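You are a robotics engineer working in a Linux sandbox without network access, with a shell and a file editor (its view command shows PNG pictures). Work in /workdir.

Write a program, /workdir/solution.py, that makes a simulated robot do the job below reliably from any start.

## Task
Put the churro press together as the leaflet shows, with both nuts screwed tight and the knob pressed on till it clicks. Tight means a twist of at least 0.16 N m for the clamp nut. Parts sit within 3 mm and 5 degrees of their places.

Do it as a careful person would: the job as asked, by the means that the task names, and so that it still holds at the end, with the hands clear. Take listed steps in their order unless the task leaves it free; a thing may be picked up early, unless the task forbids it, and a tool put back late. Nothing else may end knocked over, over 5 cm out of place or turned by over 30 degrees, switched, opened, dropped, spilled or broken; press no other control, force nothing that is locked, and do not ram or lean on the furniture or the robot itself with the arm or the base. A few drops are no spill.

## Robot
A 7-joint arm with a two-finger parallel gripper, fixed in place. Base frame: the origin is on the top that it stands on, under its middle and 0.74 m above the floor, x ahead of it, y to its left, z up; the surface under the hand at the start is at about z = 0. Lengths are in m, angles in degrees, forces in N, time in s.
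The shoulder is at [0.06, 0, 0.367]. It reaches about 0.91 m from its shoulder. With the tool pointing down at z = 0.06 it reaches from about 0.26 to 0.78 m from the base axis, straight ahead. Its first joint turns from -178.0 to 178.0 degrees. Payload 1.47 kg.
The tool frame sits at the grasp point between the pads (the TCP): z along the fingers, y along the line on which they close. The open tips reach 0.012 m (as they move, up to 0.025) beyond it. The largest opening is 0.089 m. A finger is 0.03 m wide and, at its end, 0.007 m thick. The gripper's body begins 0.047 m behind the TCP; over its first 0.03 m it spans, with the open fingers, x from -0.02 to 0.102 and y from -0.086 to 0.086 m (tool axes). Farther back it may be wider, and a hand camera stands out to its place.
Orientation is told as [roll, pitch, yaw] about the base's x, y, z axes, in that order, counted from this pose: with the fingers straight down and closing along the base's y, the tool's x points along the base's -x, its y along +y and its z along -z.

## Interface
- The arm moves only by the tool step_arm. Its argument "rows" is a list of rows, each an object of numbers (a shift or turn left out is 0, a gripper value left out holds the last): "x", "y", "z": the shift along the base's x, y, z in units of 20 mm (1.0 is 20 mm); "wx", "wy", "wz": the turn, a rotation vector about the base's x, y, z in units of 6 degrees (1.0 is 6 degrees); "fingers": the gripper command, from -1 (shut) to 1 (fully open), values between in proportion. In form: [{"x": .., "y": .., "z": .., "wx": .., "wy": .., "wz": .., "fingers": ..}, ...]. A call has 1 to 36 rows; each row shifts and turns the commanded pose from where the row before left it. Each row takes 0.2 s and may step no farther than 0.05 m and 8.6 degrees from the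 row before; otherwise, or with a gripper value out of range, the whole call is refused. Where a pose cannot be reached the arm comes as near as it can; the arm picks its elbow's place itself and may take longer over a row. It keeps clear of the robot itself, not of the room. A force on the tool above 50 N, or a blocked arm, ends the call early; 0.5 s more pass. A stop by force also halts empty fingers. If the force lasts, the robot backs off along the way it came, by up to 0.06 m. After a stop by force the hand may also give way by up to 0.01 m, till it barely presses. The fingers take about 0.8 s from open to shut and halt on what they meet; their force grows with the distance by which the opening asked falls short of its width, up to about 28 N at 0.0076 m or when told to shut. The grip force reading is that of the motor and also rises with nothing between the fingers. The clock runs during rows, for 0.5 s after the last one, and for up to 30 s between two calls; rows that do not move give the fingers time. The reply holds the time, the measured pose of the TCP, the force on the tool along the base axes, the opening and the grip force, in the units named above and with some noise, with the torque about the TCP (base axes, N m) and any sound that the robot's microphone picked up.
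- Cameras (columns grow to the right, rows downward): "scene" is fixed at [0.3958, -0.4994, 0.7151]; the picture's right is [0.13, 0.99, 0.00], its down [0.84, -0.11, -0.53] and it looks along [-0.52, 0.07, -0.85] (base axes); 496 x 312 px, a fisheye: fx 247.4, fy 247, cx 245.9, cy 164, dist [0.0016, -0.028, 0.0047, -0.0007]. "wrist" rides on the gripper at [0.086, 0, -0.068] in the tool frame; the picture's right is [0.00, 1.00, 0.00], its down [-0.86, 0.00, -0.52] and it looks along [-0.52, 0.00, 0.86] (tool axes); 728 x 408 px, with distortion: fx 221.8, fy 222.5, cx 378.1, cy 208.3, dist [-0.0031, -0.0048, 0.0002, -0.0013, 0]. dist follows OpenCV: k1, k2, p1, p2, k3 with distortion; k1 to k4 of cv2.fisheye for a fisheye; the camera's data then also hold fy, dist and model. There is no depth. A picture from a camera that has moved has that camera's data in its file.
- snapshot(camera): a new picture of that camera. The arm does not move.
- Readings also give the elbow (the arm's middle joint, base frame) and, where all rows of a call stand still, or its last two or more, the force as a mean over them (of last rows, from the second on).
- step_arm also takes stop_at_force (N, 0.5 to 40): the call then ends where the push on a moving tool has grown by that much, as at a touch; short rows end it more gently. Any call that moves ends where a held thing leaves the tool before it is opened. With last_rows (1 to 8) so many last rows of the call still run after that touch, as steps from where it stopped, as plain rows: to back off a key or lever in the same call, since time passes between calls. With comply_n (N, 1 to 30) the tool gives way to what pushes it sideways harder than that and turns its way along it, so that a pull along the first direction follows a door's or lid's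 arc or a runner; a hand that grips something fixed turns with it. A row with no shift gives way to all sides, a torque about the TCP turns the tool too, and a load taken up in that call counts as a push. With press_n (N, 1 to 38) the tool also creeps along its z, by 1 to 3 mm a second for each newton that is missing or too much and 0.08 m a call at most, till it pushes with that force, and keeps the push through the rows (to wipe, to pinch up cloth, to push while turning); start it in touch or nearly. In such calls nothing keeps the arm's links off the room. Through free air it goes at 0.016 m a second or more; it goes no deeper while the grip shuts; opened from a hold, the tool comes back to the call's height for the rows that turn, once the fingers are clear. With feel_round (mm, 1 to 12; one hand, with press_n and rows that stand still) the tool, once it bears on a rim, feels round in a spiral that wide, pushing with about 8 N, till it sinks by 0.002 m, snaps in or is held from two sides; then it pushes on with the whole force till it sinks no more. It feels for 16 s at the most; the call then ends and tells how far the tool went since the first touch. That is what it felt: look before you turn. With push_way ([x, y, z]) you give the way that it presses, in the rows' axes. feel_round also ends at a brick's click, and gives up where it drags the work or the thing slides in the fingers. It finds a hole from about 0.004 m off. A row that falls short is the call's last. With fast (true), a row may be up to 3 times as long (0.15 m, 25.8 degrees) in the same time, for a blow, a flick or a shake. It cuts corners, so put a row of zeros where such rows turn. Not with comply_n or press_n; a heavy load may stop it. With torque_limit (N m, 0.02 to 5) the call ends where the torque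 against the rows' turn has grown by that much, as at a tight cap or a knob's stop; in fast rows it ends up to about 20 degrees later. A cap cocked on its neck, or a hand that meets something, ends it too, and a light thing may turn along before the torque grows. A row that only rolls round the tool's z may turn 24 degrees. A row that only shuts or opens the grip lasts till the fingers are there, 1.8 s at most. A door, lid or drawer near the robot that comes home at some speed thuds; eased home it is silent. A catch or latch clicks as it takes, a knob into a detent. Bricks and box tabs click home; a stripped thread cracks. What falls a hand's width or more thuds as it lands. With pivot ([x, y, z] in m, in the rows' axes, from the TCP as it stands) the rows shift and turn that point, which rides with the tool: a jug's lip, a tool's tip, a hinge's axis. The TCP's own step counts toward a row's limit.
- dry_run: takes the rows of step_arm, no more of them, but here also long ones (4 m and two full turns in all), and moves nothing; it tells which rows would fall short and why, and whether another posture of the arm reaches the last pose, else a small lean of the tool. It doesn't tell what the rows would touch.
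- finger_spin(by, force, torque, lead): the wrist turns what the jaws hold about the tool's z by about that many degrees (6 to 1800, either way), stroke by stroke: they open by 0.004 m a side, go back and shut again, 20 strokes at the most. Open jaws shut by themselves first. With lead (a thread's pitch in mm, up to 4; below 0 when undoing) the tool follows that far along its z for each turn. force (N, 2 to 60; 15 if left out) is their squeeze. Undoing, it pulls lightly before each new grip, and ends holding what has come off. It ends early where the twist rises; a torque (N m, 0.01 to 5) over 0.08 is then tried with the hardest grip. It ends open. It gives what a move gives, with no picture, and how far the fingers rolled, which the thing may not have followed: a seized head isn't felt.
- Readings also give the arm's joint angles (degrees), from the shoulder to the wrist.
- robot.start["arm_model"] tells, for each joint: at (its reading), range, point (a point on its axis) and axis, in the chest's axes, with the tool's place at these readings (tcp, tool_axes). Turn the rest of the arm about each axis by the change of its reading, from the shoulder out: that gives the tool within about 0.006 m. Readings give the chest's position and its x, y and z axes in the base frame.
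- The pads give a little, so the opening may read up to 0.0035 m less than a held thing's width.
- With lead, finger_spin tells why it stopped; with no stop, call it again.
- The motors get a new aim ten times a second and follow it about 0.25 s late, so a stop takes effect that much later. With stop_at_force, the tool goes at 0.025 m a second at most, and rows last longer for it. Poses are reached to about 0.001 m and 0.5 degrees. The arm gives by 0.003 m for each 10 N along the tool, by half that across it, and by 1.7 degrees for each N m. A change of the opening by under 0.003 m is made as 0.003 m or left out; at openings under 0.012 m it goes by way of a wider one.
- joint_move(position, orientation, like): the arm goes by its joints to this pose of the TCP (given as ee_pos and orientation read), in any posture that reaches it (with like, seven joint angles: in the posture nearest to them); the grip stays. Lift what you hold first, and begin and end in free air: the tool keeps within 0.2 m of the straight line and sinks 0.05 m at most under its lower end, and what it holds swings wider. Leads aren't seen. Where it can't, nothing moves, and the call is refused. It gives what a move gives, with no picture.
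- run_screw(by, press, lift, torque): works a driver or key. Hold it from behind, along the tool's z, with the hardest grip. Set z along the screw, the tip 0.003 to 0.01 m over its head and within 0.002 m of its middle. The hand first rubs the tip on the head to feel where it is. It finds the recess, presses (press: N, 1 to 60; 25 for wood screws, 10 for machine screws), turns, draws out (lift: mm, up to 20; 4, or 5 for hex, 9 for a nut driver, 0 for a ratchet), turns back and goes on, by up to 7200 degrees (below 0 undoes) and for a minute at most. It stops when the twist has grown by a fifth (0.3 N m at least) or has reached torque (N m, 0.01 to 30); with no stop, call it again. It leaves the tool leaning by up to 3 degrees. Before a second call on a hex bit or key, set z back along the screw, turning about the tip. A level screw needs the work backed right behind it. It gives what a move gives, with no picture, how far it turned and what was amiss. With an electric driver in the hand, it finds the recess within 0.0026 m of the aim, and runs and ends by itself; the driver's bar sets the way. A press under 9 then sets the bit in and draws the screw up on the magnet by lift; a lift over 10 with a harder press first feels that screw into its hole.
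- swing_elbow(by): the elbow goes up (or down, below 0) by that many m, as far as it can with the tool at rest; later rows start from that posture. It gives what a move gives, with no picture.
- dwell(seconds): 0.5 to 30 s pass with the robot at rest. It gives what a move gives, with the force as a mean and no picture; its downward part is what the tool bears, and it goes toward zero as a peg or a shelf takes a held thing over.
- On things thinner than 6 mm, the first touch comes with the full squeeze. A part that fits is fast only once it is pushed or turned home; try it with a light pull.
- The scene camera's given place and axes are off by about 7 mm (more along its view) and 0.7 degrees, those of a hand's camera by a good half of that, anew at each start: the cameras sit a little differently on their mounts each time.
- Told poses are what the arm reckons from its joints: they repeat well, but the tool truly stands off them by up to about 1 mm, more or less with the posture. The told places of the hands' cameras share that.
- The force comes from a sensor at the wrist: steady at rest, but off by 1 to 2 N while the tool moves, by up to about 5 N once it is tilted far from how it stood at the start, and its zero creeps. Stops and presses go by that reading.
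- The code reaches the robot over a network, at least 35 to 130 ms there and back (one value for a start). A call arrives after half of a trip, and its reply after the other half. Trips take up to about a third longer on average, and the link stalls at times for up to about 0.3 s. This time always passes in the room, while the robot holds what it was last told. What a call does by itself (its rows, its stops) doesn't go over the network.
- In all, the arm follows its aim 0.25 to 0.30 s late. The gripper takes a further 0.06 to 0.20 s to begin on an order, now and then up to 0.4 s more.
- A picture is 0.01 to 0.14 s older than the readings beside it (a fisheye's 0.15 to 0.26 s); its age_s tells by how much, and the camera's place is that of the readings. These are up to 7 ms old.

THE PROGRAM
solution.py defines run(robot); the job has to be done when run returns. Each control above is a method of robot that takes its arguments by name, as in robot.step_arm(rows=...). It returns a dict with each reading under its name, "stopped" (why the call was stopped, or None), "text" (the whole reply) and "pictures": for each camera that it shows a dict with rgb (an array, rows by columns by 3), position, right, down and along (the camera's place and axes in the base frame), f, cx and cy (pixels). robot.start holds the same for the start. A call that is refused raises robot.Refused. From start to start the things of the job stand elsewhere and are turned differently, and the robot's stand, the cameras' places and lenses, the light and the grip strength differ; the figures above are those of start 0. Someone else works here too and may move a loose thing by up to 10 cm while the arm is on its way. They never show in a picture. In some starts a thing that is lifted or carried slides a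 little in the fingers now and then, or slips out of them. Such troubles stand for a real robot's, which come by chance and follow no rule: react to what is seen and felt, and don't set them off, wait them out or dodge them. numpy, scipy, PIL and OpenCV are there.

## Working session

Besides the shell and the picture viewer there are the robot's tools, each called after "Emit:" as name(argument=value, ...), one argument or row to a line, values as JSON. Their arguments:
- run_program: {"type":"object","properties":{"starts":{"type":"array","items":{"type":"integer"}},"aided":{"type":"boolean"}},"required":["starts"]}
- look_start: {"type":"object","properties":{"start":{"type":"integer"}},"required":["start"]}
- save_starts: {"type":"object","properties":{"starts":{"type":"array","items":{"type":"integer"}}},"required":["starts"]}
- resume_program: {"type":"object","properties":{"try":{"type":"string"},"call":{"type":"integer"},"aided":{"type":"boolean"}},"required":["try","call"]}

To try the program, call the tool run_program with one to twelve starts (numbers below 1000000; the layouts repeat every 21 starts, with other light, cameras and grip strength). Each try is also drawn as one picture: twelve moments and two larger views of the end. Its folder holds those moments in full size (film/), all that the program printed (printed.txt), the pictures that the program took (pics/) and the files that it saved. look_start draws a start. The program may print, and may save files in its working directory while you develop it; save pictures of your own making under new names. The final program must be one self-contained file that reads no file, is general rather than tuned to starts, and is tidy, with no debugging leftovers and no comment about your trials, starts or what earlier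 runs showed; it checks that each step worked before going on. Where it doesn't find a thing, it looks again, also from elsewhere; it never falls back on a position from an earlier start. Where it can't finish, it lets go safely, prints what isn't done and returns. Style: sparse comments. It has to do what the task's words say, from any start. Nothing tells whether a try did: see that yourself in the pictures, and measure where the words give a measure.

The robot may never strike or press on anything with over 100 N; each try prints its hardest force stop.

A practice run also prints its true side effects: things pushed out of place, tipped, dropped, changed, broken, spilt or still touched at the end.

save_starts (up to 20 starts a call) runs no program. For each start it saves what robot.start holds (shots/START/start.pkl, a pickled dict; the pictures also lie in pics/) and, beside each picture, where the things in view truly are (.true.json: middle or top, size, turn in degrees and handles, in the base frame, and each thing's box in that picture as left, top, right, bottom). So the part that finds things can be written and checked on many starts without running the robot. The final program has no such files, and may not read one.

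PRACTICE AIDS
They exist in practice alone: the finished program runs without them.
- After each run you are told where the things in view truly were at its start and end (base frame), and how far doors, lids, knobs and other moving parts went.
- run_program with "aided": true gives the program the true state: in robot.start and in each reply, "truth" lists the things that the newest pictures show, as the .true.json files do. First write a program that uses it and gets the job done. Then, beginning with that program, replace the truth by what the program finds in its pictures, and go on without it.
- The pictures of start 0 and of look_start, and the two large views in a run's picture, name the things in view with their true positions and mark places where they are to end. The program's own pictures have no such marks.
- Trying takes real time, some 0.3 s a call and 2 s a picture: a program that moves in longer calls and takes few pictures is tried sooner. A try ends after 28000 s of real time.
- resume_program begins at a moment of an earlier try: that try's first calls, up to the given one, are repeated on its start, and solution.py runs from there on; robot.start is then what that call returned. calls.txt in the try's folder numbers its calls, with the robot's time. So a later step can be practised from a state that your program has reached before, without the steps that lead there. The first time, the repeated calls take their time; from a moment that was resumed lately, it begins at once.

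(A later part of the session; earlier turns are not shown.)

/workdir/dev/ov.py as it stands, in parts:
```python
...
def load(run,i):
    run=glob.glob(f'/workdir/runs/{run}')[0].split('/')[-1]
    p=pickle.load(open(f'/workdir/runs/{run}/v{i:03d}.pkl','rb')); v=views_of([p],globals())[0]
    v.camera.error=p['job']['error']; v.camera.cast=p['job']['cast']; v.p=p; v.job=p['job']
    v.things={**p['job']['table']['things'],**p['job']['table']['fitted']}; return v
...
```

```bash
cd /workdir && python3 - <<'E'
import pickle,glob,numpy as np
d='runs/039_start121'
for f in sorted(glob.glob(d+'/v*.pkl'))[20:]:
    p=pickle.load(open(f,'rb'))
    s=''
    for t in p['truth'] or []:
        if t['name'] in('press stand','nozzle holder','star nozzle','seal ring','bridge plate'): s+=' %s %s'%(t['name'].split()[1][:4],t['centre'])
    print(f[-8:-4],p['job']['name'],s)
print([t for t in p['truth']][:2])
E
```

```text
v020 plate  stan [0.321, -0.305, 0.122] plat [0.1, -0.457, 0.006] hold [0.31, 0.077, 0.022] nozz [0.323, -0.022, 0.019] ring [0.399, 0.093, 0.004]
v021 plate  stan [0.321, -0.305, 0.122] plat [0.1, -0.457, 0.006] hold [0.31, 0.077, 0.022] nozz [0.323, -0.022, 0.019]
v022 plate  stan [0.321, -0.305, 0.122] plat [0.1, -0.458, 0.006] hold [0.31, 0.077, 0.022] nozz [0.323, -0.022, 0.019]
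v023 plate  stan [0.321, -0.305, 0.122] plat [0.32, -0.306, 0.272] hold [0.31, 0.077, 0.022] nozz [0.323, -0.022, 0.019]
v024 plate  stan [0.321, -0.305, 0.122] plat [0.32, -0.305, 0.233] hold [0.31, 0.077, 0.022] nozz [0.323, -0.022, 0.019]
v025 plate  stan [0.321, -0.305, 0.122] plat [0.321, -0.305, 0.187] hold [0.31, 0.077, 0.022] nozz [0.323, -0.022, 0.019]
v026 plate  stan [0.321, -0.305, 0.122] plat [0.321, -0.305, 0.081] hold [0.31, 0.077, 0.022] nozz [0.323, -0.022, 0.019]
v027 plate  stan [0.321, -0.305, 0.122] plat [0.32, -0.305, 0.081] hold [0.31, 0.077, 0.022] nozz [0.323, -0.022, 0.019]
v028 plate  stan [0.321, -0.305, 0.122] plat [0.32, -0.305, 0.081] hold [0.31, 0.077, 0.022] nozz [0.323, -0.022, 0.019] ring [0.399, 0.093, 0.004]
v029 plate  stan [0.321, -0.305, 0.122] plat [0.32, -0.305, 0.081] hold [0.31, 0.077, 0.022] nozz [0.323, -0.022, 0.019] ring [0.399, 0.093, 0.004]
v030 plate  stan [0.321, -0.305, 0.122] plat [0.32, -0.305, 0.081] hold [0.309, 0.078, 0.022] nozz [0.323, -0.022, 0.019] ring [0.399, 0.093, 0.004]
v031 holder  stan [0.321, -0.305, 0.122] plat [0.32, -0.305, 0.081] hold [0.319, -0.304, 0.134] nozz [0.323, -0.022, 0.019] ring [0.399, 0.093, 0.004]
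v032 holder  stan [0.321, -0.305, 0.122] plat [0.32, -0.305, 0.081] hold [0.32, -0.305, 0.095] nozz [0.323, -0.022, 0.019] ring [0.399, 0.093, 0.004]
v033 holder  stan [0.321, -0.305, 0.122] plat [0.32, -0.305, 0.081] hold [0.32, -0.305, 0.095] nozz [0.323, -0.022, 0.019] ring [0.399, 0.093, 0.004]
v034 holder  stan [0.321, -0.305, 0.122] plat [0.32, -0.305, 0.081] hold [0.32, -0.305, 0.095] nozz [0.323, -0.022, 0.019] ring [0.399, 0.093, 0.004]
v035 holder  stan [0.321, -0.305, 0.122] plat [0.32, -0.305, 0.081] hold [0.32, -0.305, 0.095] nozz [0.323, -0.022, 0.019] ring [0.399, 0.093, 0.004]
v036 holder  stan [0.321, -0.305, 0.122] plat [0.32, -0.305, 0.081] hold [0.32, -0.305, 0.095] nozz [0.323, -0.021, 0.019] ring [0.399, 0.093, 0.004]
v037 nozzle  stan [0.321, -0.305, 0.122] plat [0.32, -0.305, 0.081] hold [0.32, -0.305, 0.095] nozz [0.319, -0.305, 0.133] ring [0.399, 0.093, 0.004]
v038 nozzle  stan [0.321, -0.305, 0.122] plat [0.32, -0.305, 0.081] hold [0.319, -0.305, 0.095] nozz [0.318, -0.304, 0.082] ring [0.399, 0.093, 0.004]
v039 nozzle  stan [0.321, -0.305, 0.122] plat [0.32, -0.305, 0.081] hold [0.319, -0.305, 0.095] nozz [0.318, -0.304, 0.082] ring [0.399, 0.093, 0.004]
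v040 nozzle  stan [0.321, -0.305, 0.122] plat [0.32, -0.305, 0.081] hold [0.319, -0.305, 0.095] nozz [0.318, -0.304, 0.082] ring [0.399, 0.093, 0.004]
v041 nozzle  stan [0.321, -0.305, 0.122] plat [0.32, -0.305, 0.081] hold [0.319, -0.305, 0.095] nozz [0.318, -0.304, 0.082] ring [0.398, 0.094, 0.004]
v042 ring  stan [0.321, -0.305, 0.122] plat [0.32, -0.305, 0.081] hold [0.319, -0.305, 0.095] nozz [0.318, -0.304, 0.082] ring [0.424, -0.199, 0.004]
v043 ring  stan [0.321, -0.305, 0.122] plat [0.32, -0.305, 0.081] hold [0.319, -0.305, 0.095] nozz [0.318, -0.304, 0.082] ring [0.424, -0.199, 0.004]
v044 ring  stan [0.321, -0.305, 0.122] plat [0.32, -0.305, 0.081] hold [0.319, -0.305, 0.095] nozz [0.318, -0.304, 0.082] ring [0.424, -0.199, 0.004]
v045 ring  stan [0.321, -0.305, 0.122] plat [0.32, -0.305, 0.081] hold [0.319, -0.305, 0.095] nozz [0.318, -0.304, 0.082] ring [0.424, -0.199, 0.004]
v046 ring  stan [0.321, -0.305, 0.122] plat [0.32, -0.305, 0.081] hold [0.319, -0.305, 0.095] nozz [0.318, -0.304, 0.082] ring [0.424, -0.199, 0.004]
v047 ring  stan [0.321, -0.305, 0.122] plat [0.32, -0.305, 0.081] hold [0.319, -0.305, 0.095] nozz [0.318, -0.304, 0.082]
v048 ring  stan [0.321, -0.305, 0.122] plat [0.32, -0.305, 0.081] hold [0.319, -0.305, 0.095] nozz [0.318, -0.304, 0.082] ring [0.424, -0.199, 0.004]
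v049 ring  stan [0.321, -0.305, 0.122] plat [0.32, -0.305, 0.081] hold [0.319, -0.305, 0.095] nozz [0.318, -0.304, 0.082] ring [0.424, -0.199, 0.004]
v050 ring  stan [0.321, -0.305, 0.122] plat [0.32, -0.305, 0.081] hold [0.319, -0.305, 0.095] nozz [0.318, -0.304, 0.082] ring [0.424, -0.199, 0.004]
v051 ring  stan [0.321, -0.305, 0.122] plat [0.32, -0.305, 0.081] hold [0.319, -0.305, 0.095] nozz [0.318, -0.304, 0.082] ring [0.424, -0.2, 0.004]
v052 ring  stan [0.321, -0.305, 0.122] plat [0.32, -0.305, 0.081] hold [0.319, -0.305, 0.095] nozz [0.318, -0.304, 0.082] ring [0.423, -0.199, 0.004]
v053 ring  stan [0.321, -0.305, 0.122] plat [0.32, -0.305, 0.081] hold [0.319, -0.305, 0.095] nozz [0.318, -0.304, 0.082] ring [0.423, -0.199, 0.004]
v054 ring  stan [0.321, -0.305, 0.122] plat [0.32, -0.305, 0.081] hold [0.319, -0.305, 0.095] nozz [0.318, -0.304, 0.082] ring [0.423, -0.199, 0.004]
v055 ring  stan [0.321, -0.305, 0.122] plat [0.32, -0.305, 0.081] hold [0.319, -0.305, 0.095] nozz [0.318, -0.304, 0.082] ring [0.423, -0.199, 0.004]
v056 ring  stan [0.321, -0.305, 0.122] plat [0.32, -0.305, 0.081] hold [0.319, -0.305, 0.095] nozz [0.318, -0.304, 0.082] ring [0.423, -0.199, 0.004]
v057 ring  stan [0.321, -0.305, 0.122] plat [0.32, -0.305, 0.081] hold [0.319, -0.305, 0.095] nozz [0.318, -0.304, 0.082]
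v058 ring  stan [0.321, -0.305, 0.122] plat [0.32, -0.305, 0.081] hold [0.319, -0.305, 0.095] nozz [0.318, -0.304, 0.082] ring [0.423, -0.199, 0.004]
v059 ring  stan [0.321, -0.305, 0.122] plat [0.32, -0.305, 0.081] hold [0.319, -0.305, 0.095] nozz [0.318, -0.304, 0.082] ring [0.423, -0.199, 0.004]
v060 ring  stan [0.321, -0.305, 0.122] plat [0.32, -0.305, 0.081] hold [0.319, -0.305, 0.095] nozz [0.318, -0.304, 0.082] ring [0.423, -0.199, 0.004]
v061 ring  stan [0.321, -0.305, 0.122] plat [0.32, -0.305, 0.081] hold [0.319, -0.305, 0.095] nozz [0.318, -0.304, 0.082] ring [0.423, -0.199, 0.004]
v062 ring  stan [0.321, -0.305, 0.122] plat [0.32, -0.305, 0.081] hold [0.319, -0.305, 0.095] nozz [0.318, -0.304, 0.082] ring [0.319, -0.305, 0.146]
v063 ring  stan [0.321, -0.305, 0.122] plat [0.32, -0.305, 0.081] hold [0.319, -0.305, 0.095] nozz [0.318, -0.304, 0.082] ring [0.319, -0.305, 0.104]
v064 ring  stan [0.321, -0.305, 0.122] plat [0.32, -0.305, 0.081] hold [0.319, -0.305, 0.095] nozz [0.318, -0.304, 0.082] ring [0.319, -0.305, 0.104]
v065 ring  stan [0.321, -0.305, 0.122] plat [0.32, -0.305, 0.081] hold [0.319, -0.305, 0.095] nozz [0.318, -0.304, 0.082] ring [0.319, -0.305, 0.104]
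v066 ring  stan [0.321, -0.305, 0.122] plat [0.32, -0.305, 0.081] hold [0.319, -0.305, 0.095] nozz [0.318, -0.304, 0.082]
v067 barrel  stan [0.321, -0.305, 0.122] plat [0.32, -0.305, 0.081] hold [0.319, -0.305, 0.095] nozz [0.318, -0.304, 0.082] ring [0.319, -0.305, 0.104]
v068 barrel  stan [0.321, -0.305, 0.122] plat [0.32, -0.305, 0.081] hold [0.319, -0.305, 0.095] nozz [0.318, -0.304, 0.082]
v069 barrel  stan [0.321, -0.305, 0.122] plat [0.32, -0.305, 0.081] hold [0.319, -0.305, 0.095] nozz [0.318, -0.304, 0.082]
v070 barrel  stan [0.321, -0.305, 0.122] plat [0.32, -0.305, 0.081] hold [0.319, -0.305, 0.095] nozz [0.318, -0.304, 0.082]
v071 barrel  stan [0.321, -0.305, 0.122] plat [0.32, -0.305, 0.081] hold [0.319, -0.305, 0.095] nozz [0.318, -0.304, 0.082]
v072 barrel  stan [0.321, -0.305, 0.122] plat [0.32, -0.305, 0.081] hold [0.319, -0.305, 0.095] nozz [0.318, -0.304, 0.082]
v073 plunger  stan [0.321, -0.305, 0.122] plat [0.32, -0.305, 0.081] hold [0.319, -0.305, 0.095] nozz [0.318, -0.304, 0.082]
v074 plunger  stan [0.321, -0.305, 0.122] plat [0.32, -0.305, 0.081] hold [0.319, -0.305, 0.095] nozz [0.318, -0.304, 0.082]
v075 plunger  stan [0.321, -0.305, 0.122] plat [0.32, -0.305, 0.081] hold [0.319, -0.305, 0.095] nozz [0.318, -0.304, 0.082]
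v076 plunger  stan [0.321, -0.305, 0.122] plat [0.32, -0.305, 0.081] hold [0.319, -0.305, 0.095] nozz [0.318, -0.304, 0.082] ring [0.319, -0.305, 0.104]
v077 plunger  stan [0.321, -0.305, 0.122] plat [0.32, -0.305, 0.081] hold [0.319, -0.305, 0.095] nozz [0.318, -0.304, 0.082]
v078 plunger  stan [0.321, -0.305, 0.122] plat [0.32, -0.305, 0.081] hold [0.319, -0.305, 0.095] nozz [0.318, -0.304, 0.082]
v079 plunger  stan [0.321, -0.305, 0.122] plat [0.32, -0.305, 0.081] hold [0.319, -0.305, 0.095] nozz [0.318, -0.304, 0.082]
v080 plunger  stan [0.321, -0.305, 0.122] plat [0.32, -0.305, 0.081] hold [0.319, -0.305, 0.095] nozz [0.318, -0.304, 0.082]
v081 bar  stan [0.321, -0.305, 0.122] plat [0.32, -0.305, 0.081] hold [0.319, -0.305, 0.095] nozz [0.318, -0.304, 0.082]
v082 bar  stan [0.321, -0.305, 0.122] plat [0.32, -0.305, 0.081] hold [0.319, -0.305, 0.095] nozz [0.318, -0.304, 0.082]
v083 bar  stan [0.321, -0.305, 0.122] plat [0.32, -0.305, 0.081] hold [0.319, -0.305, 0.095] nozz [0.318, -0.304, 0.082]
v084 bar  stan [0.321, -0.305, 0.122] plat [0.32, -0.305, 0.081] hold [0.319, -0.305, 0.095] nozz [0.318, -0.304, 0.082]
v085 bar  stan [0.321, -0.305, 0.122] plat [0.32, -0.305, 0.081] hold [0.319, -0.305, 0.095] nozz [0.318, -0.304, 0.082]
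v086 bar  stan [0.321, -0.305, 0.122] plat [0.32, -0.305, 0.081] hold [0.319, -0.305, 0.095] nozz [0.318, -0.304, 0.082]
v087 bar  stan [0.321, -0.305, 0.122] plat [0.32, -0.305, 0.081] hold [0.319, -0.305, 0.095] nozz [0.318, -0.304, 0.082]
v088 bar  stan [0.321, -0.305, 0.122] plat [0.32, -0.305, 0.081] hold [0.319, -0.305, 0.095] nozz [0.318, -0.304, 0.082]
v089 first nut  stan [0.321, -0.305, 0.122] plat [0.32, -0.305, 0.081] hold [0.319, -0.305, 0.095] nozz [0.318, -0.304, 0.082]
v090 first nut  stan [0.321, -0.305, 0.122] plat [0.32, -0.305, 0.081] hold [0.319, -0.305, 0.095] nozz [0.318, -0.304, 0.082]
v091 first nut  stan [0.321, -0.305, 0.122] plat [0.32, -0.305, 0.081] hold [0.319, -0.305, 0.095] nozz [0.318, -0.304, 0.082]
v092 first nut  stan [0.321, -0.305, 0.122] plat [0.32, -0.305, 0.081] hold [0.319, -0.305, 0.095] nozz [0.318, -0.304, 0.082]
v093 first nut  stan [0.321, -0.305, 0.122] plat [0.32, -0.305, 0.081] hold [0.319, -0.305, 0.095] nozz [0.318, -0.304, 0.082]
v094 first nut  stan [0.321, -0.305, 0.122] plat [0.32, -0.305, 0.081] hold [0.319, -0.305, 0.095] nozz [0.318, -0.304, 0.082]
v095 first nut  stan [0.321, -0.305, 0.122] plat [0.32, -0.305, 0.081] hold [0.319, -0.305, 0.095] nozz [0.318, -0.304, 0.082]
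v096 first nut  stan [0.321, -0.305, 0.122] plat [0.32, -0.305, 0.081] hold [0.319, -0.305, 0.095] nozz [0.318, -0.304, 0.082]
v097 first nut  stan [0.321, -0.305, 0.122] plat [0.32, -0.305, 0.081] hold [0.319, -0.305, 0.095] nozz [0.318, -0.304, 0.082]
v098 first nut  stan [0.321, -0.305, 0.122] plat [0.32, -0.305, 0.081] hold [0.319, -0.305, 0.095] nozz [0.318, -0.304, 0.082]
v099 first nut  stan [0.321, -0.305, 0.122] plat [0.32, -0.305, 0.081] hold [0.319, -0.305, 0.095] nozz [0.318, -0.304, 0.082]
v100 first nut  stan [0.321, -0.305, 0.122] plat [0.32, -0.305, 0.081] hold [0.319, -0.305, 0.095] nozz [0.318, -0.304, 0.082]
v101 second nut  stan [0.321, -0.305, 0.122] plat [0.32, -0.305, 0.081] hold [0.319, -0.305, 0.095] nozz [0.318, -0.304, 0.082]
v102 second nut  stan [0.321, -0.305, 0.122] plat [0.32, -0.305, 0.081] hold [0.319, -0.305, 0.095] nozz [0.318, -0.304, 0.082]
v103 second nut  stan [0.321, -0.305, 0.122] plat [0.32, -0.305, 0.081] hold [0.319, -0.305, 0.095] nozz [0.318, -0.304, 0.082]
v104 second nut  stan [0.321, -0.305, 0.122] plat [0.32, -0.305, 0.081] hold [0.319, -0.305, 0.095] nozz [0.318, -0.304, 0.082]
v105 second nut  stan [0.321, -0.305, 0.122] plat [0.32, -0.305, 0.081] hold [0.319, -0.305, 0.095] nozz [0.318, -0.304, 0.082]
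v106 second nut  stan [0.321, -0.305, 0.122] plat [0.32, -0.305, 0.081] hold [0.319, -0.305, 0.095] nozz [0.318, -0.304, 0.082]
v107 second nut  stan [0.321, -0.305, 0.122] plat [0.32, -0.305, 0.081] hold [0.319, -0.305, 0.095] nozz [0.318, -0.304, 0.082]
v108 collar  stan [0.321, -0.305, 0.122] plat [0.32, -0.305, 0.081] hold [0.319, -0.305, 0.095] nozz [0.318, -0.304, 0.082]
v109 collar  stan [0.321, -0.305, 0.122] plat [0.32, -0.305, 0.081] hold [0.319, -0.305, 0.095] nozz [0.318, -0.304, 0.082]
v110 collar  stan [0.321, -0.305, 0.122] plat [0.32, -0.305, 0.081] hold [0.319, -0.305, 0.095] nozz [0.318, -0.304, 0.082]
v111 collar  stan [0.321, -0.305, 0.122] plat [0.32, -0.305, 0.081] hold [0.319, -0.305, 0.095] nozz [0.318, -0.304, 0.082]
v112 collar  stan [0.321, -0.305, 0.122] plat [0.32, -0.305, 0.081] hold [0.319, -0.305, 0.095] nozz [0.318, -0.304, 0.082]
v113 collar  stan [0.321, -0.305, 0.122] plat [0.32, -0.305, 0.081] hold [0.319, -0.305, 0.095] nozz [0.318, -0.304, 0.082]
v114 knob  stan [0.321, -0.305, 0.122] plat [0.32, -0.305, 0.081] hold [0.319, -0.305, 0.095] nozz [0.318, -0.304, 0.082]
v115 knob  stan [0.321, -0.305, 0.122] plat [0.32, -0.305, 0.081] hold [0.319, -0.305, 0.095] nozz [0.318, -0.304, 0.082]
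v116 knob  stan [0.321, -0.305, 0.122] plat [0.32, -0.305, 0.081] hold [0.319, -0.305, 0.095] nozz [0.318, -0.304, 0.082]
[{'name': 'press stand', 'centre': [0.321, -0.305, 0.122], 'size': [0.22, 0.13, 0.245], 'yaw': -156.0, 'tilt': 0, 'foot_top_z': [0.0, 0.245]}, {'name': 'drip pan', 'centre': [0.32, -0.304, 0.024], 'size': [0.09, 0.056, 0.018], 'yaw': -156.0, 'tilt': 0, 'foot_top_z': [0.015, 0.033]}]
```

```bash
cd /workdir && ./L 039_start121 '> put_in holder' 90 220
```

```text
> put_in holder
> turn_for holder
< turn_for 4.974
   #164 step_ 13 t 307.4 [0.4078, -0.0644, 0.1515] [-0.1, -0.2, 176.3] F [-0.8, -0.8, -0.4] M [0.11, -0.11, 0.0] op 0.0583 27.9 
   #165 step_ 14 t 310.8 [0.3436, -0.2744, 0.3003] [-0.1, -0.4, 151.0] F [-0.8, -1.1, -0.9] M [0.15, -0.11, -0.01] op 0.0583 27.7 
   #166 joint t 311.9 [0.3438, -0.2736, 0.3013] [0.0, -0.3, 151.0] F [-0.7, -0.5, -0.4] M [0.07, -0.1, 0.0] op 0.0583 28.1 
   #167 step_ 3 t 313.1 [0.3203, -0.3057, 0.3299] [0.2, -0.3, 146.5] F [-0.5, -0.3, -0.3] M [0.05, -0.07, 0.0] op 0.0583 27.7 
   #168 step_ 6 6 t 320.8 [0.3201, -0.3049, 0.1583] [0.1, -0.3, 146.5] F [-0.3, -0.7, -0.4] M [0.1, -0.04, -0.01] op 0.0583 27.9 
> check_held
   #169 picture v031
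< check_held False <0.5 -0.2 46.1 h-162.1 t179.7>
   #170 step_ 4 t 322.3 [0.3206, -0.305, 0.1456] [0.1, -0.3, 146.5] F [-0.5, -0.6, -0.1] M [0.08, -0.07, -0.01] op 0.0583 27.8 
> lower <321.0 -305.3 73.0 h-51.4 t0.0> 0.0875 0.073
   #171 step_ 20 2.5 t 326.4 [0.3205, -0.3057, 0.119] [-0.5, -0.2, 146.5] F [-0.3, -0.7, 0.8] M [0.1, -0.04, -0.01] op 0.0583 28.1 ["stop 18: FORCE"]
< lower None <321.2 -305.4 72.9 h-51.4 t0.4>
> check_held
   #172 picture v032
< check_held False <0.5 -0.2 46.1 h-162.1 t179.7>
   #173 step_ 1 t 327.3 [0.3205, -0.3057, 0.119] [-0.5, -0.2, 146.5] F [-0.5, -0.6, 0.7] M [0.1, -0.06, -0.01] op 0.0583 27.7 
   #174 step_ 1 2.5 t 328.1 [0.3205, -0.3057, 0.119] [-0.5, -0.2, 146.5] F [-0.4, -0.7, 0.5] M [0.09, -0.06, -0.01] op 0.0583 27.4 
   #175 step_ 1 t 329.1 [0.3205, -0.3057, 0.119] [-0.5, -0.2, 146.5] F [-0.3, -0.8, 0.2] M [0.11, -0.05, -0.01] op 0.0704 0.1 
< put_in None
   #176 step_ 3 t 330.3 [0.3205, -0.3057, 0.1396] [-0.5, -0.2, 146.5] F [-0.3, -0.6, 0.1] M [0.08, -0.04, -0.01] op 0.0704 0.0 
   #177 step_ 1 t 331.1 [0.3206, -0.3057, 0.1394] [-0.5, -0.2, 146.5] F [-0.3, -0.6, 0.0] M [0.09, -0.04, -0.02] op 0.0704 0.2 
   #178 step_ 2 t 332.1 [0.3194, -0.3051, 0.1794] [-0.5, -0.2, 146.5] F [-0.5, -0.5, 0.3] M [0.05, -0.08, -0.01] op 0.0704 0.0 
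   #179 picture v033
> verify holder v33
  fit <320.4 -305.4 73.1 h23.6 t0.0> inhand <2.2 0.6 107.1 h122.9 t179.4> 0.95
< verify True
< fit_part None
> fit_part nozzle
> take nozzle
> hover_over nozzle ()
   #181 step_ 8 t 334.6 [0.3849, -0.1289, 0.2805] [0.4, -0.2, 164.3] F [-0.6, -0.7, 0.4] M [0.11, -0.1, -0.01] op 0.0704 0.0 
   #182 step_ 3 t 335.8 [0.3781, -0.0274, 0.2808] [0.3, -0.1, 175.0] F [-0.3, -0.8, -0.2] M [0.12, -0.04, 0.0] op 0.0704 0.2 
   #183 joint t 337.1 [0.3788, -0.0275, 0.2797] [0.2, 0.3, 175.0] F [-0.5, -0.7, 0.0] M [0.09, -0.07, -0.01] op 0.0704 0.0 
   #184 step_ 3 t 338.2 [0.3232, -0.0226, 0.2802] [0.2, -0.1, 175.0] F [-0.2, -0.9, 0.1] M [0.13, -0.04, -0.01] op 0.0704 0.0 
   #185 picture v034
   #186 step_ 1 t 339.6 [0.3233, -0.0227, 0.2802] [0.2, -0.1, 175.0] F [-0.3, -0.9, 0.1] M [0.12, -0.05, -0.01] op 0.0616 0.0 
   #187 step_ 6 6 t 347.3 [0.3224, -0.0225, 0.1074] [0.2, -0.2, 175.0] F [-0.5, -0.6, -0.1] M [0.08, -0.08, -0.01] op 0.0616 0.1 
   #188 picture v035
> locate (v34 v35) nozzle
  fit <323.5 -21.3 -0.1 h-0.0 t0.0> inhand <2.4 -1.5 108.0 h175.0 t179.6> 0.98
  fit <323.6 -21.3 0.0 h-0.0 t0.0> inhand <2.5 -1.5 107.9 h175.0 t179.6> 0.99
  fit <323.5 -21.3 -0.1 h-0.0 t0.0> inhand <2.4 -1.5 108.0 h175.0 t179.6> 0.98
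  fit <323.6 -21.3 0.0 h-0.0 t0.0> inhand <2.5 -1.5 107.9 h175.0 t179.6> 0.99
< locate <323.6 -21.3 0.0 h-0.0 t0.0>
< hover_over (<323.6 -21.3 47.9 h175.0 t180.0> True)
> close_on nozzle (<323.6 -21.3 47.9 h175.0 t180.0> True)
   #189 step_ 1 t 348.3 [0.3237, -0.0215, 0.0932] [0.2, -0.2, 175.0] F [-0.5, -0.8, 0.1] M [0.1, -0.07, -0.01] op 0.0616 0.1 
   #190 step_ 13 4 t 351.6 [0.3238, -0.0212, 0.0476] [-0.3, 0.2, 175.0] F [-0.3, -1.0, 0.0] M [0.14, -0.05, -0.01] op 0.0616 0.2 
   #191 step_ 1 t 353.2 [0.3238, -0.0212, 0.0476] [-0.4, 0.2, 175.0] F [-0.1, -1.1, -0.2] M [0.15, -0.03, -0.01] op 0.0475 27.5 
   #192 picture v036
  fit <323.8 -20.5 0.1 h-0.0 t0.0> inhand <0.9 -0.1 47.8 h175.0 t179.7> 1.00
   #193 step_ 5 t 354.9 [0.3229, -0.021, 0.0924] [-0.3, 0.2, 175.0] F [0.0, -0.7, -1.3] M [0.09, -0.02, -0.01] op 0.0475 27.7 
< close_on True <0.9 -0.1 47.8 h175.0 t179.7>
< take None
> put_in nozzle
> turn_for nozzle
< turn_for 5.498
   #195 step_ 14 t 358.8 [0.3808, -0.1641, 0.2123] [-0.3, 0.3, 164.2] F [-0.3, -0.9, -1.3] M [0.13, -0.06, -0.01] op 0.0475 27.7 
   #196 step_ 7 t 361.0 [0.3196, -0.3052, 0.2191] [-0.7, 0.2, 153.7] F [-0.5, -0.8, -1.5] M [0.1, -0.08, 0.0] op 0.0475 27.0 
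   #197 joint t 362.2 [0.3193, -0.3052, 0.2202] [-0.1, 0.0, 153.8] F [-0.2, -0.6, -1.4] M [0.08, -0.02, -0.01] op 0.0475 27.6 
   #198 step_ 2 t 363.2 [0.3192, -0.3053, 0.2203] [-0.1, 0.0, 153.8] F [-0.2, -0.6, -1.5] M [0.08, -0.01, -0.01] op 0.0475 27.0 
   #199 step_ 3 6 t 366.3 [0.32, -0.3049, 0.1621] [-0.1, 0.0, 153.8] F [-0.8, -0.8, -1.3] M [0.11, -0.12, -0.01] op 0.0475 27.9 
> check_held
   #200 picture v037
< check_held False <0.9 -0.1 47.8 h175.0 t179.7>
   #201 step_ 4 t 367.8 [0.3197, -0.3047, 0.1488] [-0.1, 0.0, 153.8] F [-0.5, -0.7, -1.4] M [0.1, -0.08, -0.01] op 0.0475 27.9 
> lower <320.8 -305.3 63.0 h-21.4 t0.0> 1 0.09235
   #202 step_ 9 2.5 t 369.6 [0.3198, -0.3062, 0.1412] [-0.4, -0.3, 153.2] F [-0.5, -0.7, 0.4] M [0.04, -0.05, -0.02] op 0.0475 27.1 ["stop 6: FORCE"]
< lower None <320.6 -306.2 93.4 h-21.8 t0.3>
   #203 step_ 1 t 370.4 [0.3196, -0.306, 0.1415] [-0.5, -0.3, 153.2] F [-0.6, -0.9, -1.3] M [0.12, -0.09, -0.01] op 0.0475 27.7 
   #204 step_ 1 2.5 t 371.2 [0.3199, -0.3059, 0.142] [-0.5, -0.3, 153.3] F [-0.5, -0.7, -1.2] M [0.1, -0.08, -0.01] op 0.0475 27.0 
   #205 step_ 1 t 372.2 [0.32, -0.3051, 0.1415] [-0.5, -0.3, 153.3] F [-0.5, -0.8, 0.1] M [0.12, -0.08, -0.01] op 0.0625 0.2 
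< put_in None
   #206 step_ 3 t 373.4 [0.3202, -0.3057, 0.1619] [-0.5, -0.2, 153.2] F [-0.2, -0.9, 0.1] M [0.11, -0.03, -0.01] op 0.0625 0.0 
   #207 step_ 1 t 374.2 [0.3201, -0.3054, 0.1614] [-0.5, -0.3, 153.3] F [-0.3, -0.9, 0.1] M [0.12, -0.04, -0.01] op 0.0625 0.1 
   #208 step_ 1 t 375.0 [0.3201, -0.3054, 0.1706] [-0.5, -0.2, 153.2] F [-0.3, -0.8, 0.2] M [0.1, -0.05, -0.01] op 0.0625 0.1 
   #209 picture v038
> verify nozzle v38
  fit <318.2 -303.9 62.9 h23.6 t0.0> inhand <-0.7 0.5 108.3 h129.7 t179.4> 0.65
< verify True
< fit_part None
> fit_part ring
> take ring
> hover_over ring ()
   #211 step_ 8 t 377.4 [0.4115, -0.1457, 0.2801] [-0.2, -0.1, -170.3] F [-0.9, -0.9, 0.6] M [0.13, -0.14, -0.01] op 0.0625 0.0 
   #212 step_ 6 t 379.2 [0.4098, 0.0618, 0.2797] [-0.1, 0.2, -126.8] F [-0.6, -1.0, -0.1] M [0.14, -0.08, -0.01] op 0.0625 0.1 
   #213 joint t 380.4 [0.4102, 0.0615, 0.2802] [0.1, -0.1, -126.9] F [-0.3, -0.5, 0.0] M [0.07, -0.03, -0.01] op 0.0625 0.0 
```

```bash
cd /workdir && ./L 039_start121 '> put_in barrel' 75 200 | grep -v -E 'joint|dry'; grep -h -A1 '> verify' runs/039_start121/log.txt | grep fit
```

```text
> put_in barrel
> turn_for barrel
< turn_for 5.847
   #348 step_ 14 t 588.6 [0.3806, -0.3286, 0.279] [0.4, 0.0, 140.4] F [-0.6, -1.1, -0.7] M [0.15, -0.08, -0.01] op 0.0508 27.3 
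   #350 step_ 4 t 591.0 [0.3197, -0.3047, 0.2795] [0.4, -0.1, 140.4] F [-0.3, -0.8, -1.0] M [0.12, -0.04, 0.0] op 0.0508 27.7 
   #352 step_ 2 6 t 594.2 [0.3199, -0.3045, 0.2467] [0.4, 0.0, 139.9] F [-0.4, -0.5, -1.2] M [0.06, -0.06, 0.0] op 0.0508 28.1 
> check_held
   #353 picture v067
< check_held False <1.2 -0.8 104.8 h141.5 t179.6>
   #354 step_ 4 t 595.7 [0.3197, -0.3045, 0.2332] [0.4, -0.1, 139.9] F [-0.5, -0.9, -0.9] M [0.13, -0.07, -0.01] op 0.0508 27.6 
> lower <320.8 -305.3 108.0 h-1.4 t0.0> 0.117 0.108
   #355 step_ 19 2.5 t 599.9 [0.3203, -0.3053, 0.2126] [0.4, 0.0, 140.4] F [-0.4, -0.4, 0.5] M [0.06, -0.05, 0.0] op 0.0508 27.7 ["stop 18: FORCE"]
< lower None <321.2 -306.0 107.8 h-1.1 t0.0>
> check_held
   #356 picture v068
< check_held False <1.2 -0.8 104.8 h141.5 t179.6>
   #357 step_ 1 t 600.8 [0.3201, -0.3051, 0.2131] [0.4, 0.0, 140.4] F [-0.5, -0.4, -1.0] M [0.05, -0.06, 0.0] op 0.0508 27.7 
   #358 step_ 1 2.5 t 601.6 [0.3201, -0.305, 0.2132] [0.4, 0.0, 140.4] F [-0.5, -0.5, -0.9] M [0.06, -0.07, 0.0] op 0.0508 28.0 
   #359 step_ 1 t 602.8 [0.3203, -0.304, 0.2134] [0.4, 0.0, 140.4] F [-0.5, -0.6, 0.1] M [0.07, -0.06, -0.01] op 0.0631 0.1 
< put_in None
   #360 step_ 3 t 604.0 [0.32, -0.3043, 0.2327] [0.4, 0.0, 140.4] F [-0.3, -0.3, -0.1] M [0.04, -0.04, -0.01] op 0.0631 0.0 
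   #361 step_ 1 t 604.8 [0.3198, -0.3042, 0.2329] [0.4, 0.0, 140.4] F [-0.4, -0.3, 0.0] M [0.04, -0.05, -0.01] op 0.0631 0.0 
   #362 step_ 2 t 605.8 [0.3199, -0.3043, 0.2729] [0.4, 0.0, 140.4] F [-0.4, -0.2, 0.0] M [0.03, -0.05, 0.0] op 0.0631 0.1 
   #363 picture v069
> verify barrel v69
  fit <319.8 -304.3 108.0 h23.6 t0.0> inhand <1.0 -1.5 165.1 h116.8 t179.5> 0.88
< verify True
< fit_part None
> fit_part plunger
> take plunger
> hover_over plunger ()
   #365 step_ 10 t 608.7 [0.4941, -0.5612, 0.2794] [-0.1, 10.1, 127.4] F [-0.8, -0.3, 0.0] M [0.03, -0.11, 0.02] op 0.0631 0.0 
   #366 picture v070
   #367 step_ 1 t 610.3 [0.4943, -0.5609, 0.2798] [-0.1, 10.2, 127.4] F [-0.6, -0.2, 0.1] M [0.02, -0.08, 0.01] op 0.0211 0.0 
   #368 step_ 3 6 t 614.0 [0.4946, -0.5607, 0.2103] [-0.1, 10.2, 127.4] F [-0.4, -0.9, 0.3] M [0.13, -0.05, 0.02] op 0.0211 0.0 
   #369 picture v071
> locate (v70 v71) plunger
  fit <501.6 -569.0 0.0 h-0.0 t0.0> inhand <-25.2 -0.7 209.2 h127.8 t170.0> 0.72
  fit <501.6 -569.0 0.0 h-0.0 t0.0> inhand <-25.2 -0.7 209.2 h127.8 t170.0> 0.72
< locate <501.6 -569.0 0.0 h-0.0 t0.0>
< hover_over (<502.2 -569.8 151.4 h127.7 t170.0> False)
> close_on plunger (<502.2 -569.8 151.4 h127.7 t170.0> False)
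   #370 step_ 1 t 615.1 [0.4969, -0.5625, 0.1955] [-0.1, 10.2, 127.4] F [-0.7, -0.4, -0.2] M [0.05, -0.09, 0.01] op 0.0211 0.2 
   #371 step_ 13 4 t 618.3 [0.5022, -0.5702, 0.1515] [-0.1, 10.0, 127.9] F [-0.4, -0.7, 0.5] M [0.1, -0.05, 0.02] op 0.0211 0.0 
   #372 step_ 1 t 619.5 [0.5023, -0.5702, 0.1513] [-0.1, 10.0, 127.9] F [-0.4, -0.6, 0.5] M [0.08, -0.05, 0.02] op 0.0099 28.1 
   #373 picture v072
  fit <501.7 -569.0 0.1 h0.0 t0.0> inhand <-26.7 -0.4 149.1 h128.3 t170.1> 0.74
   #374 step_ 5 t 621.3 [0.5016, -0.5702, 0.1964] [-0.1, 10.0, 127.9] F [-0.8, -0.8, -0.8] M [0.11, -0.11, 0.02] op 0.0099 27.5 
< close_on True <-26.7 -0.4 149.1 h128.3 t170.1>
> set_down
> spot_for_held 0
< spot_for_held (<395.1 -581.1 151.5 h119.9 t170.1> ((<502.2 -569.8 196.4 h127.7 t170.0> <502.2 -569.8 220.0 h127.7 t170.0> <5
   #377 step_ 6 t 623.3 [0.3955, -0.5814, 0.2201] [0.1, 9.8, 120.3] F [-0.4, -0.1, -0.3] M [0.0, -0.06, 0.0] op 0.0099 27.9 
   #378 step_ 2 t 624.3 [0.395, -0.5817, 0.2199] [0.0, 9.8, 120.2] F [-0.7, -0.3, -0.3] M [0.04, -0.1, 0.02] op 0.0099 28.5 
   #379 step_ 2 4 t 626.7 [0.3949, -0.5813, 0.1763] [0.0, 9.8, 120.2] F [-0.6, -0.4, -0.4] M [0.05, -0.08, 0.02] op 0.0097 27.4 
   #380 step_ 7 2 t 628.7 [0.3949, -0.5814, 0.1573] [0.0, 9.8, 120.2] F [-0.4, -0.6, -0.6] M [0.07, -0.06, 0.01] op 0.0097 28.2 
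   #381 step_ 13 1.5 t 631.4 [0.3948, -0.5816, 0.1527] [0.0, 9.9, 120.2] F [-0.6, -0.9, 0.4] M [0.1, -0.1, 0.02] op 0.0097 28.0 ["stop 10: FORCE"]
   #382 step_ 1 t 632.4 [0.3948, -0.5815, 0.1526] [0.0, 9.9, 120.2] F [-0.7, -1.0, 0.2] M [0.14, -0.1, 0.03] op 0.0209 0.1 
   #383 dwell 0.5 t 633.4 [0.3948, -0.5815, 0.1527] [0.0, 9.9, 120.2] F [-0.8, -0.9, 0.2] M [0.13, -0.1, 0.03] op 0.0209 0.1 
   #384 step_ 4 t 634.9 [0.3894, -0.5722, 0.2114] [0.1, 9.8, 120.2] F [-0.6, -0.4, -0.3] M [0.06, -0.08, 0.03] op 0.0209 0.1 
< set_down None
> hover_over plunger ()
   #386 step_ 5 t 636.6 [0.3946, -0.5806, 0.2797] [-0.1, 0.1, 119.9] F [-0.9, -0.4, 0.3] M [0.05, -0.12, -0.01] op 0.0209 0.0 
   #387 picture v073
   #388 step_ 1 t 637.6 [0.3945, -0.5805, 0.2796] [-0.1, 0.1, 119.9] F [-0.8, -0.5, 0.2] M [0.06, -0.12, 0.0] op 0.0209 0.1 
   #389 step_ 3 6 t 641.1 [0.3948, -0.5806, 0.2104] [-0.1, 0.0, 119.9] F [-0.6, -0.7, -0.1] M [0.1, -0.08, 0.0] op 0.0209 0.0 
   #390 picture v074
> locate (v73 v74) plunger
  fit <393.6 -580.0 0.0 h-7.7 t0.0> inhand <-0.0 0.6 210.6 h127.6 t179.9> 0.86
  fit <393.6 -580.0 0.0 h-7.7 t0.0> inhand <-0.0 0.6 210.6 h127.6 t179.9> 0.86
< locate <393.6 -580.0 0.0 h-7.7 t0.0>
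< hover_over (<393.6 -580.0 150.9 h120.0 t180.0> True)
> close_on plunger (<393.6 -580.0 150.9 h120.0 t180.0> True)
  fit <320.8 -304.3 15.5 h23.8 t0.0> inhand <1.9 -26.5 96.2 h180.0 t179.8> 1.00
  fit <320.8 -305.2 75.3 h23.8 t0.0> inhand <1.0 -22.3 93.2 h-179.9 t179.7> 0.91
  fit <320.4 -305.4 73.1 h23.6 t0.0> inhand <2.2 0.6 107.1 h122.9 t179.4> 0.95
  fit <318.2 -303.9 62.9 h23.6 t0.0> inhand <-0.7 0.5 108.3 h129.7 t179.4> 0.65
  fit <319.5 -305.1 99.9 h23.6 t0.0> inhand <0.3 -0.1 84.5 h126.2 t179.5> 0.71
  fit <319.8 -304.3 108.0 h23.6 t0.0> inhand <1.0 -1.5 165.1 h116.8 t179.5> 0.88
  fit <319.7 -304.8 108.0 h23.6 t0.0> inhand <2.0 -0.7 211.8 h107.8 t179.2> 1.00
  fit <320.5 -304.5 218.1 h23.5 t0.0> inhand <1.8 -0.8 87.2 h179.9 t179.5> 0.79
  fit <250.4 -336.5 232.0 h23.6 t0.0> inhand <-1.3 0.1 86.8 h20.3 t179.8> 0.78
  fit <393.4 -273.6 232.0 h23.6 t0.0> inhand <0.1 -0.6 88.3 h65.6 t179.9> 0.87
  fit <319.9 -305.1 232.1 h23.6 t0.0> inhand <0.8 -0.3 87.3 h105.3 t179.7> 0.73
  fit <320.1 -305.3 248.0 h23.6 t0.0> inhand <2.8 -1.0 96.0 h104.9 t179.3> 1.00
```

View /workdir/runs/039_start121/film.png

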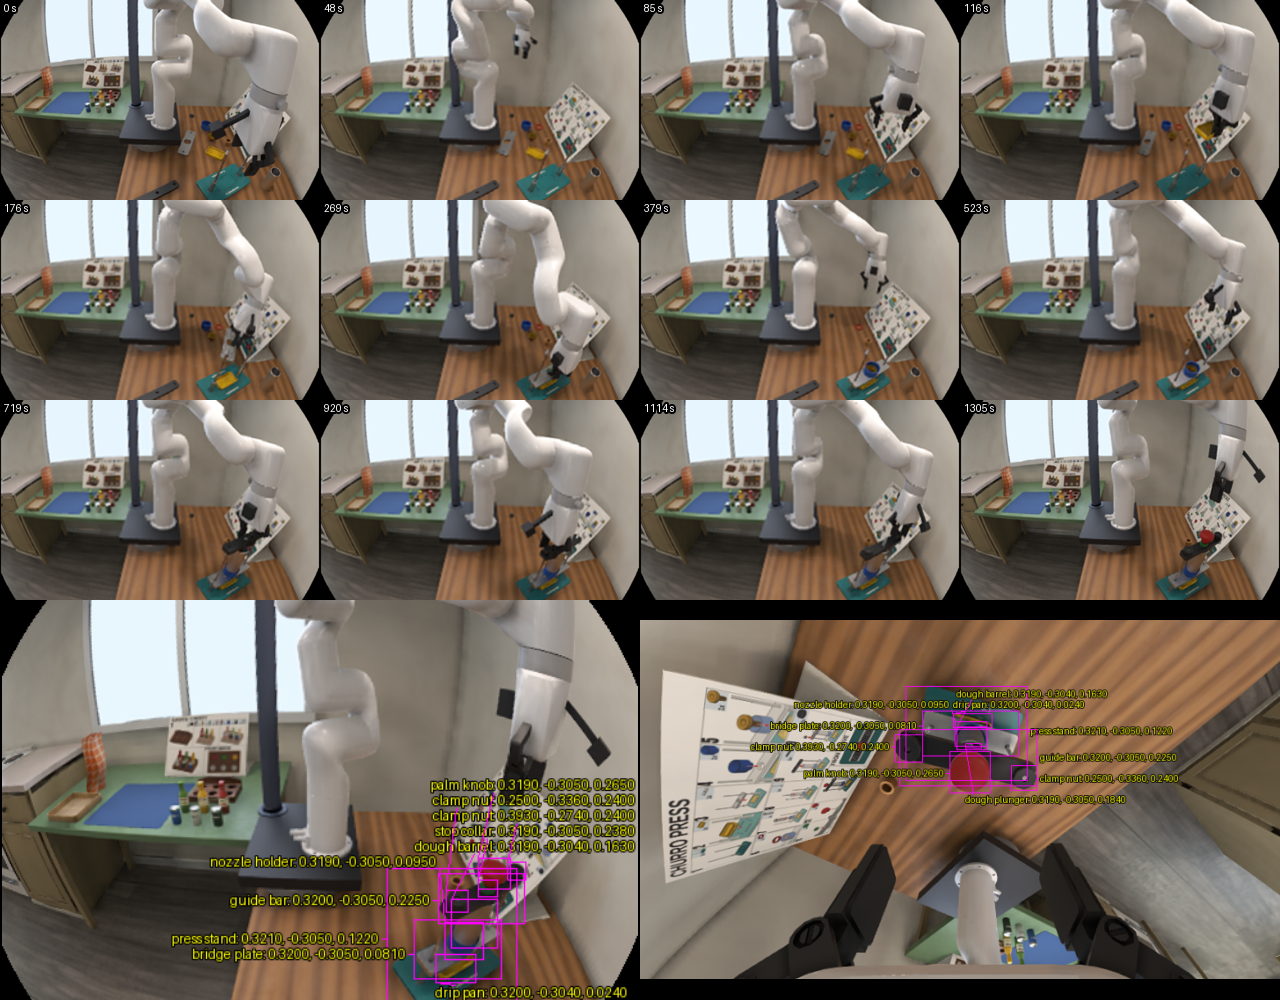

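```bash
cd /workdir && cat > dev/off2.py <<'E'
import sys,pickle,glob,numpy as np
np.set_printoptions(precision=1,suppress=True,linewidth=200)
N={'pan':'drip pan','plate':'bridge plate','holder':'nozzle holder','nozzle':'star nozzle','ring':'seal ring','barrel':'dough barrel'}
rows=[]
for g in sys.argv[1:]:
  for d in sorted(glob.glob('/workdir/runs/'+g)):
    fs=sorted(glob.glob(d+'/v*.pkl')); last={}
    for f in fs[-60:]:
        p=pickle.load(open(f,'rb'))
        for t in p['truth'] or []: last[t['name']]=np.array(t['centre'])
    if last.get('palm knob',[0,0,0])[2]<0.26: continue
    T=p['job']['table']; S=T['things']['stand']; s=last['press stand']
    out=d[-12:]+' est %s'%(1e3*(S[:2,3]-s[:2])@S[:2,:2])
    r=[]
    for k,n in N.items():
        if k in T['fitted'] and n in last and np.linalg.norm(last[n][:2]-s[:2])<0.02:
            a=1e3*(T['fitted'][k][:2,3]-S[:2,3])@S[:2,:2]; b=1e3*(last[n][:2]-s[:2])@S[:2,:2]
            r.append([*a,*b])
            if k in('pan','holder','nozzle'): out+=' | %s %s %s'%(k[:4],a,b)
        else: r.append([np.nan]*4)
    rows.append(r); print(out)
R=np.array(rows)
for i,k in enumerate(N):
    print(k,'seen rms',np.sqrt(np.nanmean(R[:,i,:2]**2,0)),'true rms',np.sqrt(np.nanmean(R[:,i,2:]**2,0)),'diff rms',np.sqrt(np.nanmean((R[:,i,:2]-R[:,i,2:])**2,0)),'max true',np.nanmax(np.linalg.norm(R[:,i,2:],axis=1)))
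E
python3 dev/off2.py '031_*' '032_*' '038_*' '039_*'
```

```text
/031_start34 est [ 0.  -0.3] | pan [-0.5 -0.1] [-0.8 -0.5] | hold [-1.1  0.4] [0.8 0.5] | nozz [-1.4  2.6] [-0.3  2.2]
/031_start36 est [-1.1  0.6] | pan [-0.1  0.2] [-0.3  1. ] | hold [0.6 2.1] [0.7 1.2] | nozz [0.4 3. ] [-0.5  1.9]
/031_start42 est [-1.  -0.4] | pan [-0.9 -0.3] [-1.5 -1.7] | hold [ 1.  -0.6] [ 0.4 -0.9] | nozz [ 1.5 -0.1] [ 0.4 -0.9]
/031_start43 est [-0.2  0.2] | pan [-0.2 -0.8] [0. 0.] | hold [ 0.5 -0.9] [ 1.4 -0.1] | nozz [ 0.2 -1.5] [ 0.7 -0.7]
/031_start44 est [-0.9  0.5] | pan [-1.5 -0.8] [-1.4  0.1] | hold [ 1.  -1.9] [ 0.7 -0.7] | nozz [ 0.4 -1.6] [-0.1 -1.4]
/031_start45 est [0.1 0.2] | pan [ 1.3 -0.7] [ 2.2 -0.6] | hold [ 0.9 -0.1] [1.4 0.1] | nozz [ 1.  -0.5] [1.4 0.1]
/031_start46 est [-0.5  0.5] | pan [-0.6 -0.8] [-1.4 -0.3] | hold [-0.3  0. ] [-1.4 -0.3] | nozz [-0.7  0.2] [-0.8  0.5]
/031_start47 est [0.4 0.7] | pan [-0.   0.1] [-1.  1.] | hold [-1.5  1.2] [-2.  2.] | nozz [-2.9  1.1] [-3.  1.]
/032_start49 est [-0.7  0.1] | pan [ 1. -0.] [0. 0.] | hold [-0.1 -0.5] [-0.5 -2.2] | nozz [-1.2 -1.5] [-1.7 -1.5]
/032_start50 est [0.8 0.4] | pan [0.3 0.3] [ 1.  -0.1] | hold [1.4 0.3] [ 2.  -0.2] | nozz [ 1.1 -1.1] [ 1.9 -1.2]
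/032_start51 est [-1.   0.1] | pan [-0.5  1.2] [-1.5  1.3] | hold [-0.9  0.8] [-1.5  1.3] | nozz [-1.   1.4] [-1.5  1.3]
/032_start52 est [ 0.2 -0.7] | pan [-0.8 -0.3] [-1.1 -0.9] | hold [ 0.1 -0.6] [1.1 0.9] | nozz [0.1 0.4] [1.1 0.9]
/032_start53 est [0.4 1.7] | pan [-1.5  0.2] [0.2 1. ] | hold [ 0.4 -0.3] [ 1.  -0.2] | nozz [ 0.5 -0.1] [ 1.  -0.2]
/032_start54 est [-0.4 -1.1] | pan [0.7 0.6] [0. 0.] | hold [-0.2  1.1] [-0.2  1.4] | nozz [-0.1  1.3] [-0.2  1.4]
/032_start55 est [-0.6 -0.3] | pan [-0.7  0.3] [-1.4  0.3] | hold [0.5 0.8] [0.8 0.5] | nozz [-0.1  0.9] [-0.5  0.8]
/032_start56 est [ 0.3 -0.5] | pan [ 0.5 -0.8] [ 0.1 -1. ] | hold [1.3 0.5] [1.9 1.2] | nozz [ 2.4 -0. ] [3.  0.4]
/032_start57 est [-0.1  0.1] | pan [ 0.4 -0.4] [1.  0.3] | hold [-1.1  0.7] [-1.2  0.7] | nozz [-0.4  0.1] [0. 0.]
/032_start58 est [0.7 0.5] | pan [-1.1  0.6] [-0.5  1.3] | hold [1.4 1.2] [1.7 1.4] | nozz [2.4 1. ] [2.6 1. ]
/032_start59 est [-0.1 -1.4] | pan [-0.2 -0.7] [ 0.  -1.4] | hold [0.7 0.9] [1.4 0. ] | nozz [1.7 0.4] [ 2.1 -0.7]
038_start100 est [0.1 0.1] | pan [ 0.8 -0.5] [ 0.9 -0.4] | hold [-0.1 -0.5] [ 0.9 -0.4] | nozz [-0.4 -0.4] [0. 0.]
038_start119 est [ 0.  -0.2] | pan [-0.2  0.3] [0. 0.] | hold [-1.  -1.1] [-0.9 -1.1] | nozz [-0.9 -0.5] [-1.  -0.1]
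038_start146 est [ 0.3 -1.3] | pan [-1.  -0.4] [-1.1 -0.9] | hold [-0.9 -2.2] [-0.1 -2. ] | nozz [ 0.4 -1.9] [ 0.8 -3.1]
038_start157 est [-0.2 -1.3] | pan [-0.7  0.3] [0. 0.] | hold [-2.3 -2.5] [-2.3 -2.8] | nozz [-3.4 -3.7] [-3.3 -2.7]
038_start174 est [-1.2 -0.4] | pan [ 1.6 -0.1] [-0.  1.] | hold [-0.1 -1.2] [-1. -1.] | nozz [-0.9 -2.6] [-1.9 -2.1]
/038_start48 est [-0.1 -0.5] | pan [ 0. -0.] [0. 0.] | hold [-0.3  0.6] [-0.  1.] | nozz [-0.1  1.4] [-0.1  2. ]
/038_start57 est [0.  0.1] | pan [ 0.6 -0.6] [0. 0.] | hold [0.  1.3] [-0.3  1. ] | nozz [0.2 0.3] [0.7 1.2]
039_start121 est [-0.  -0.3] | pan [0.1 1. ] [-0.5  1.3] | hold [-0.6  0.2] [-1.8  0.8] | nozz [-2.1  2.5] [-2.3  2.1]
039_start124 est [-0.7 -0.1] | pan [0.8 0.8] [1.8 1.3] | hold [-0.2  0.8] [0.5 0.9] | nozz [0.  0.4] [0.5 0.9]
039_start157 est [-0.1 -0.1] | pan [-1.   0.6] [-0.9  1.1] | hold [-1.6 -0.4] [-1.   0.1] | nozz [-0.8 -0.1] [0.1 1. ]
039_start200 est [ 0.8 -0.1] | pan [-0.6  0.4] [0. 0.] | hold [-0.5  0.9] [0.2 1. ] | nozz [-0.3  0.2] [0.2 1. ]
039_start201 est [0.5 0.9] | pan [0.5 0.8] [0.6 0.8] | hold [0.3 1. ] [0.6 0.8] | nozz [0.5 0.7] [-0.2  1.4]
039_start202 est [0.1 0.1] | pan [ 0.9 -0.7] [ 1.1 -1.7] | hold [0.4 0.8] [ 1.4 -0.3] | nozz [0.7 0.5] [ 1.4 -0.3]
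/039_start38 est [1.3 0.7] | pan [-0.2  0.7] [-0.7  0.7] | hold [0.1 0.6] [ 0.7 -0.7] | nozz [0.1 0.4] [0. 0.]
/039_start47 est [0.5 0.6] | pan [-0.3  0.5] [-2.  1.] | hold [-1.1 -0.2] [-1.  0.] | nozz [-1.4  0.6] [-2.  1.]
pan seen rms [0.8 0.6] true rms [1.  0.9] diff rms [0.7 0.6] max true 2.2360679774997916
plate seen rms [0.7 0.6] true rms [0.8 0.6] diff rms [0.7 0.7] max true 1.4142135623730963
holder seen rms [0.9 1. ] true rms [1.2 1.1] diff rms [0.7 0.7] max true 3.6055512754639922
nozzle seen rms [1.3 1.4] true rms [1.5 1.3] diff rms [0.6 0.6] max true 4.242640687119288
ring seen rms [1.3 1.4] true rms [1.5 1.1] diff rms [0.8 0.9] max true 4.242640687119288
barrel seen rms [1.1 1.3] true rms [1.3 1.2] diff rms [0.7 0.7] max true 3.6055512754639922
```

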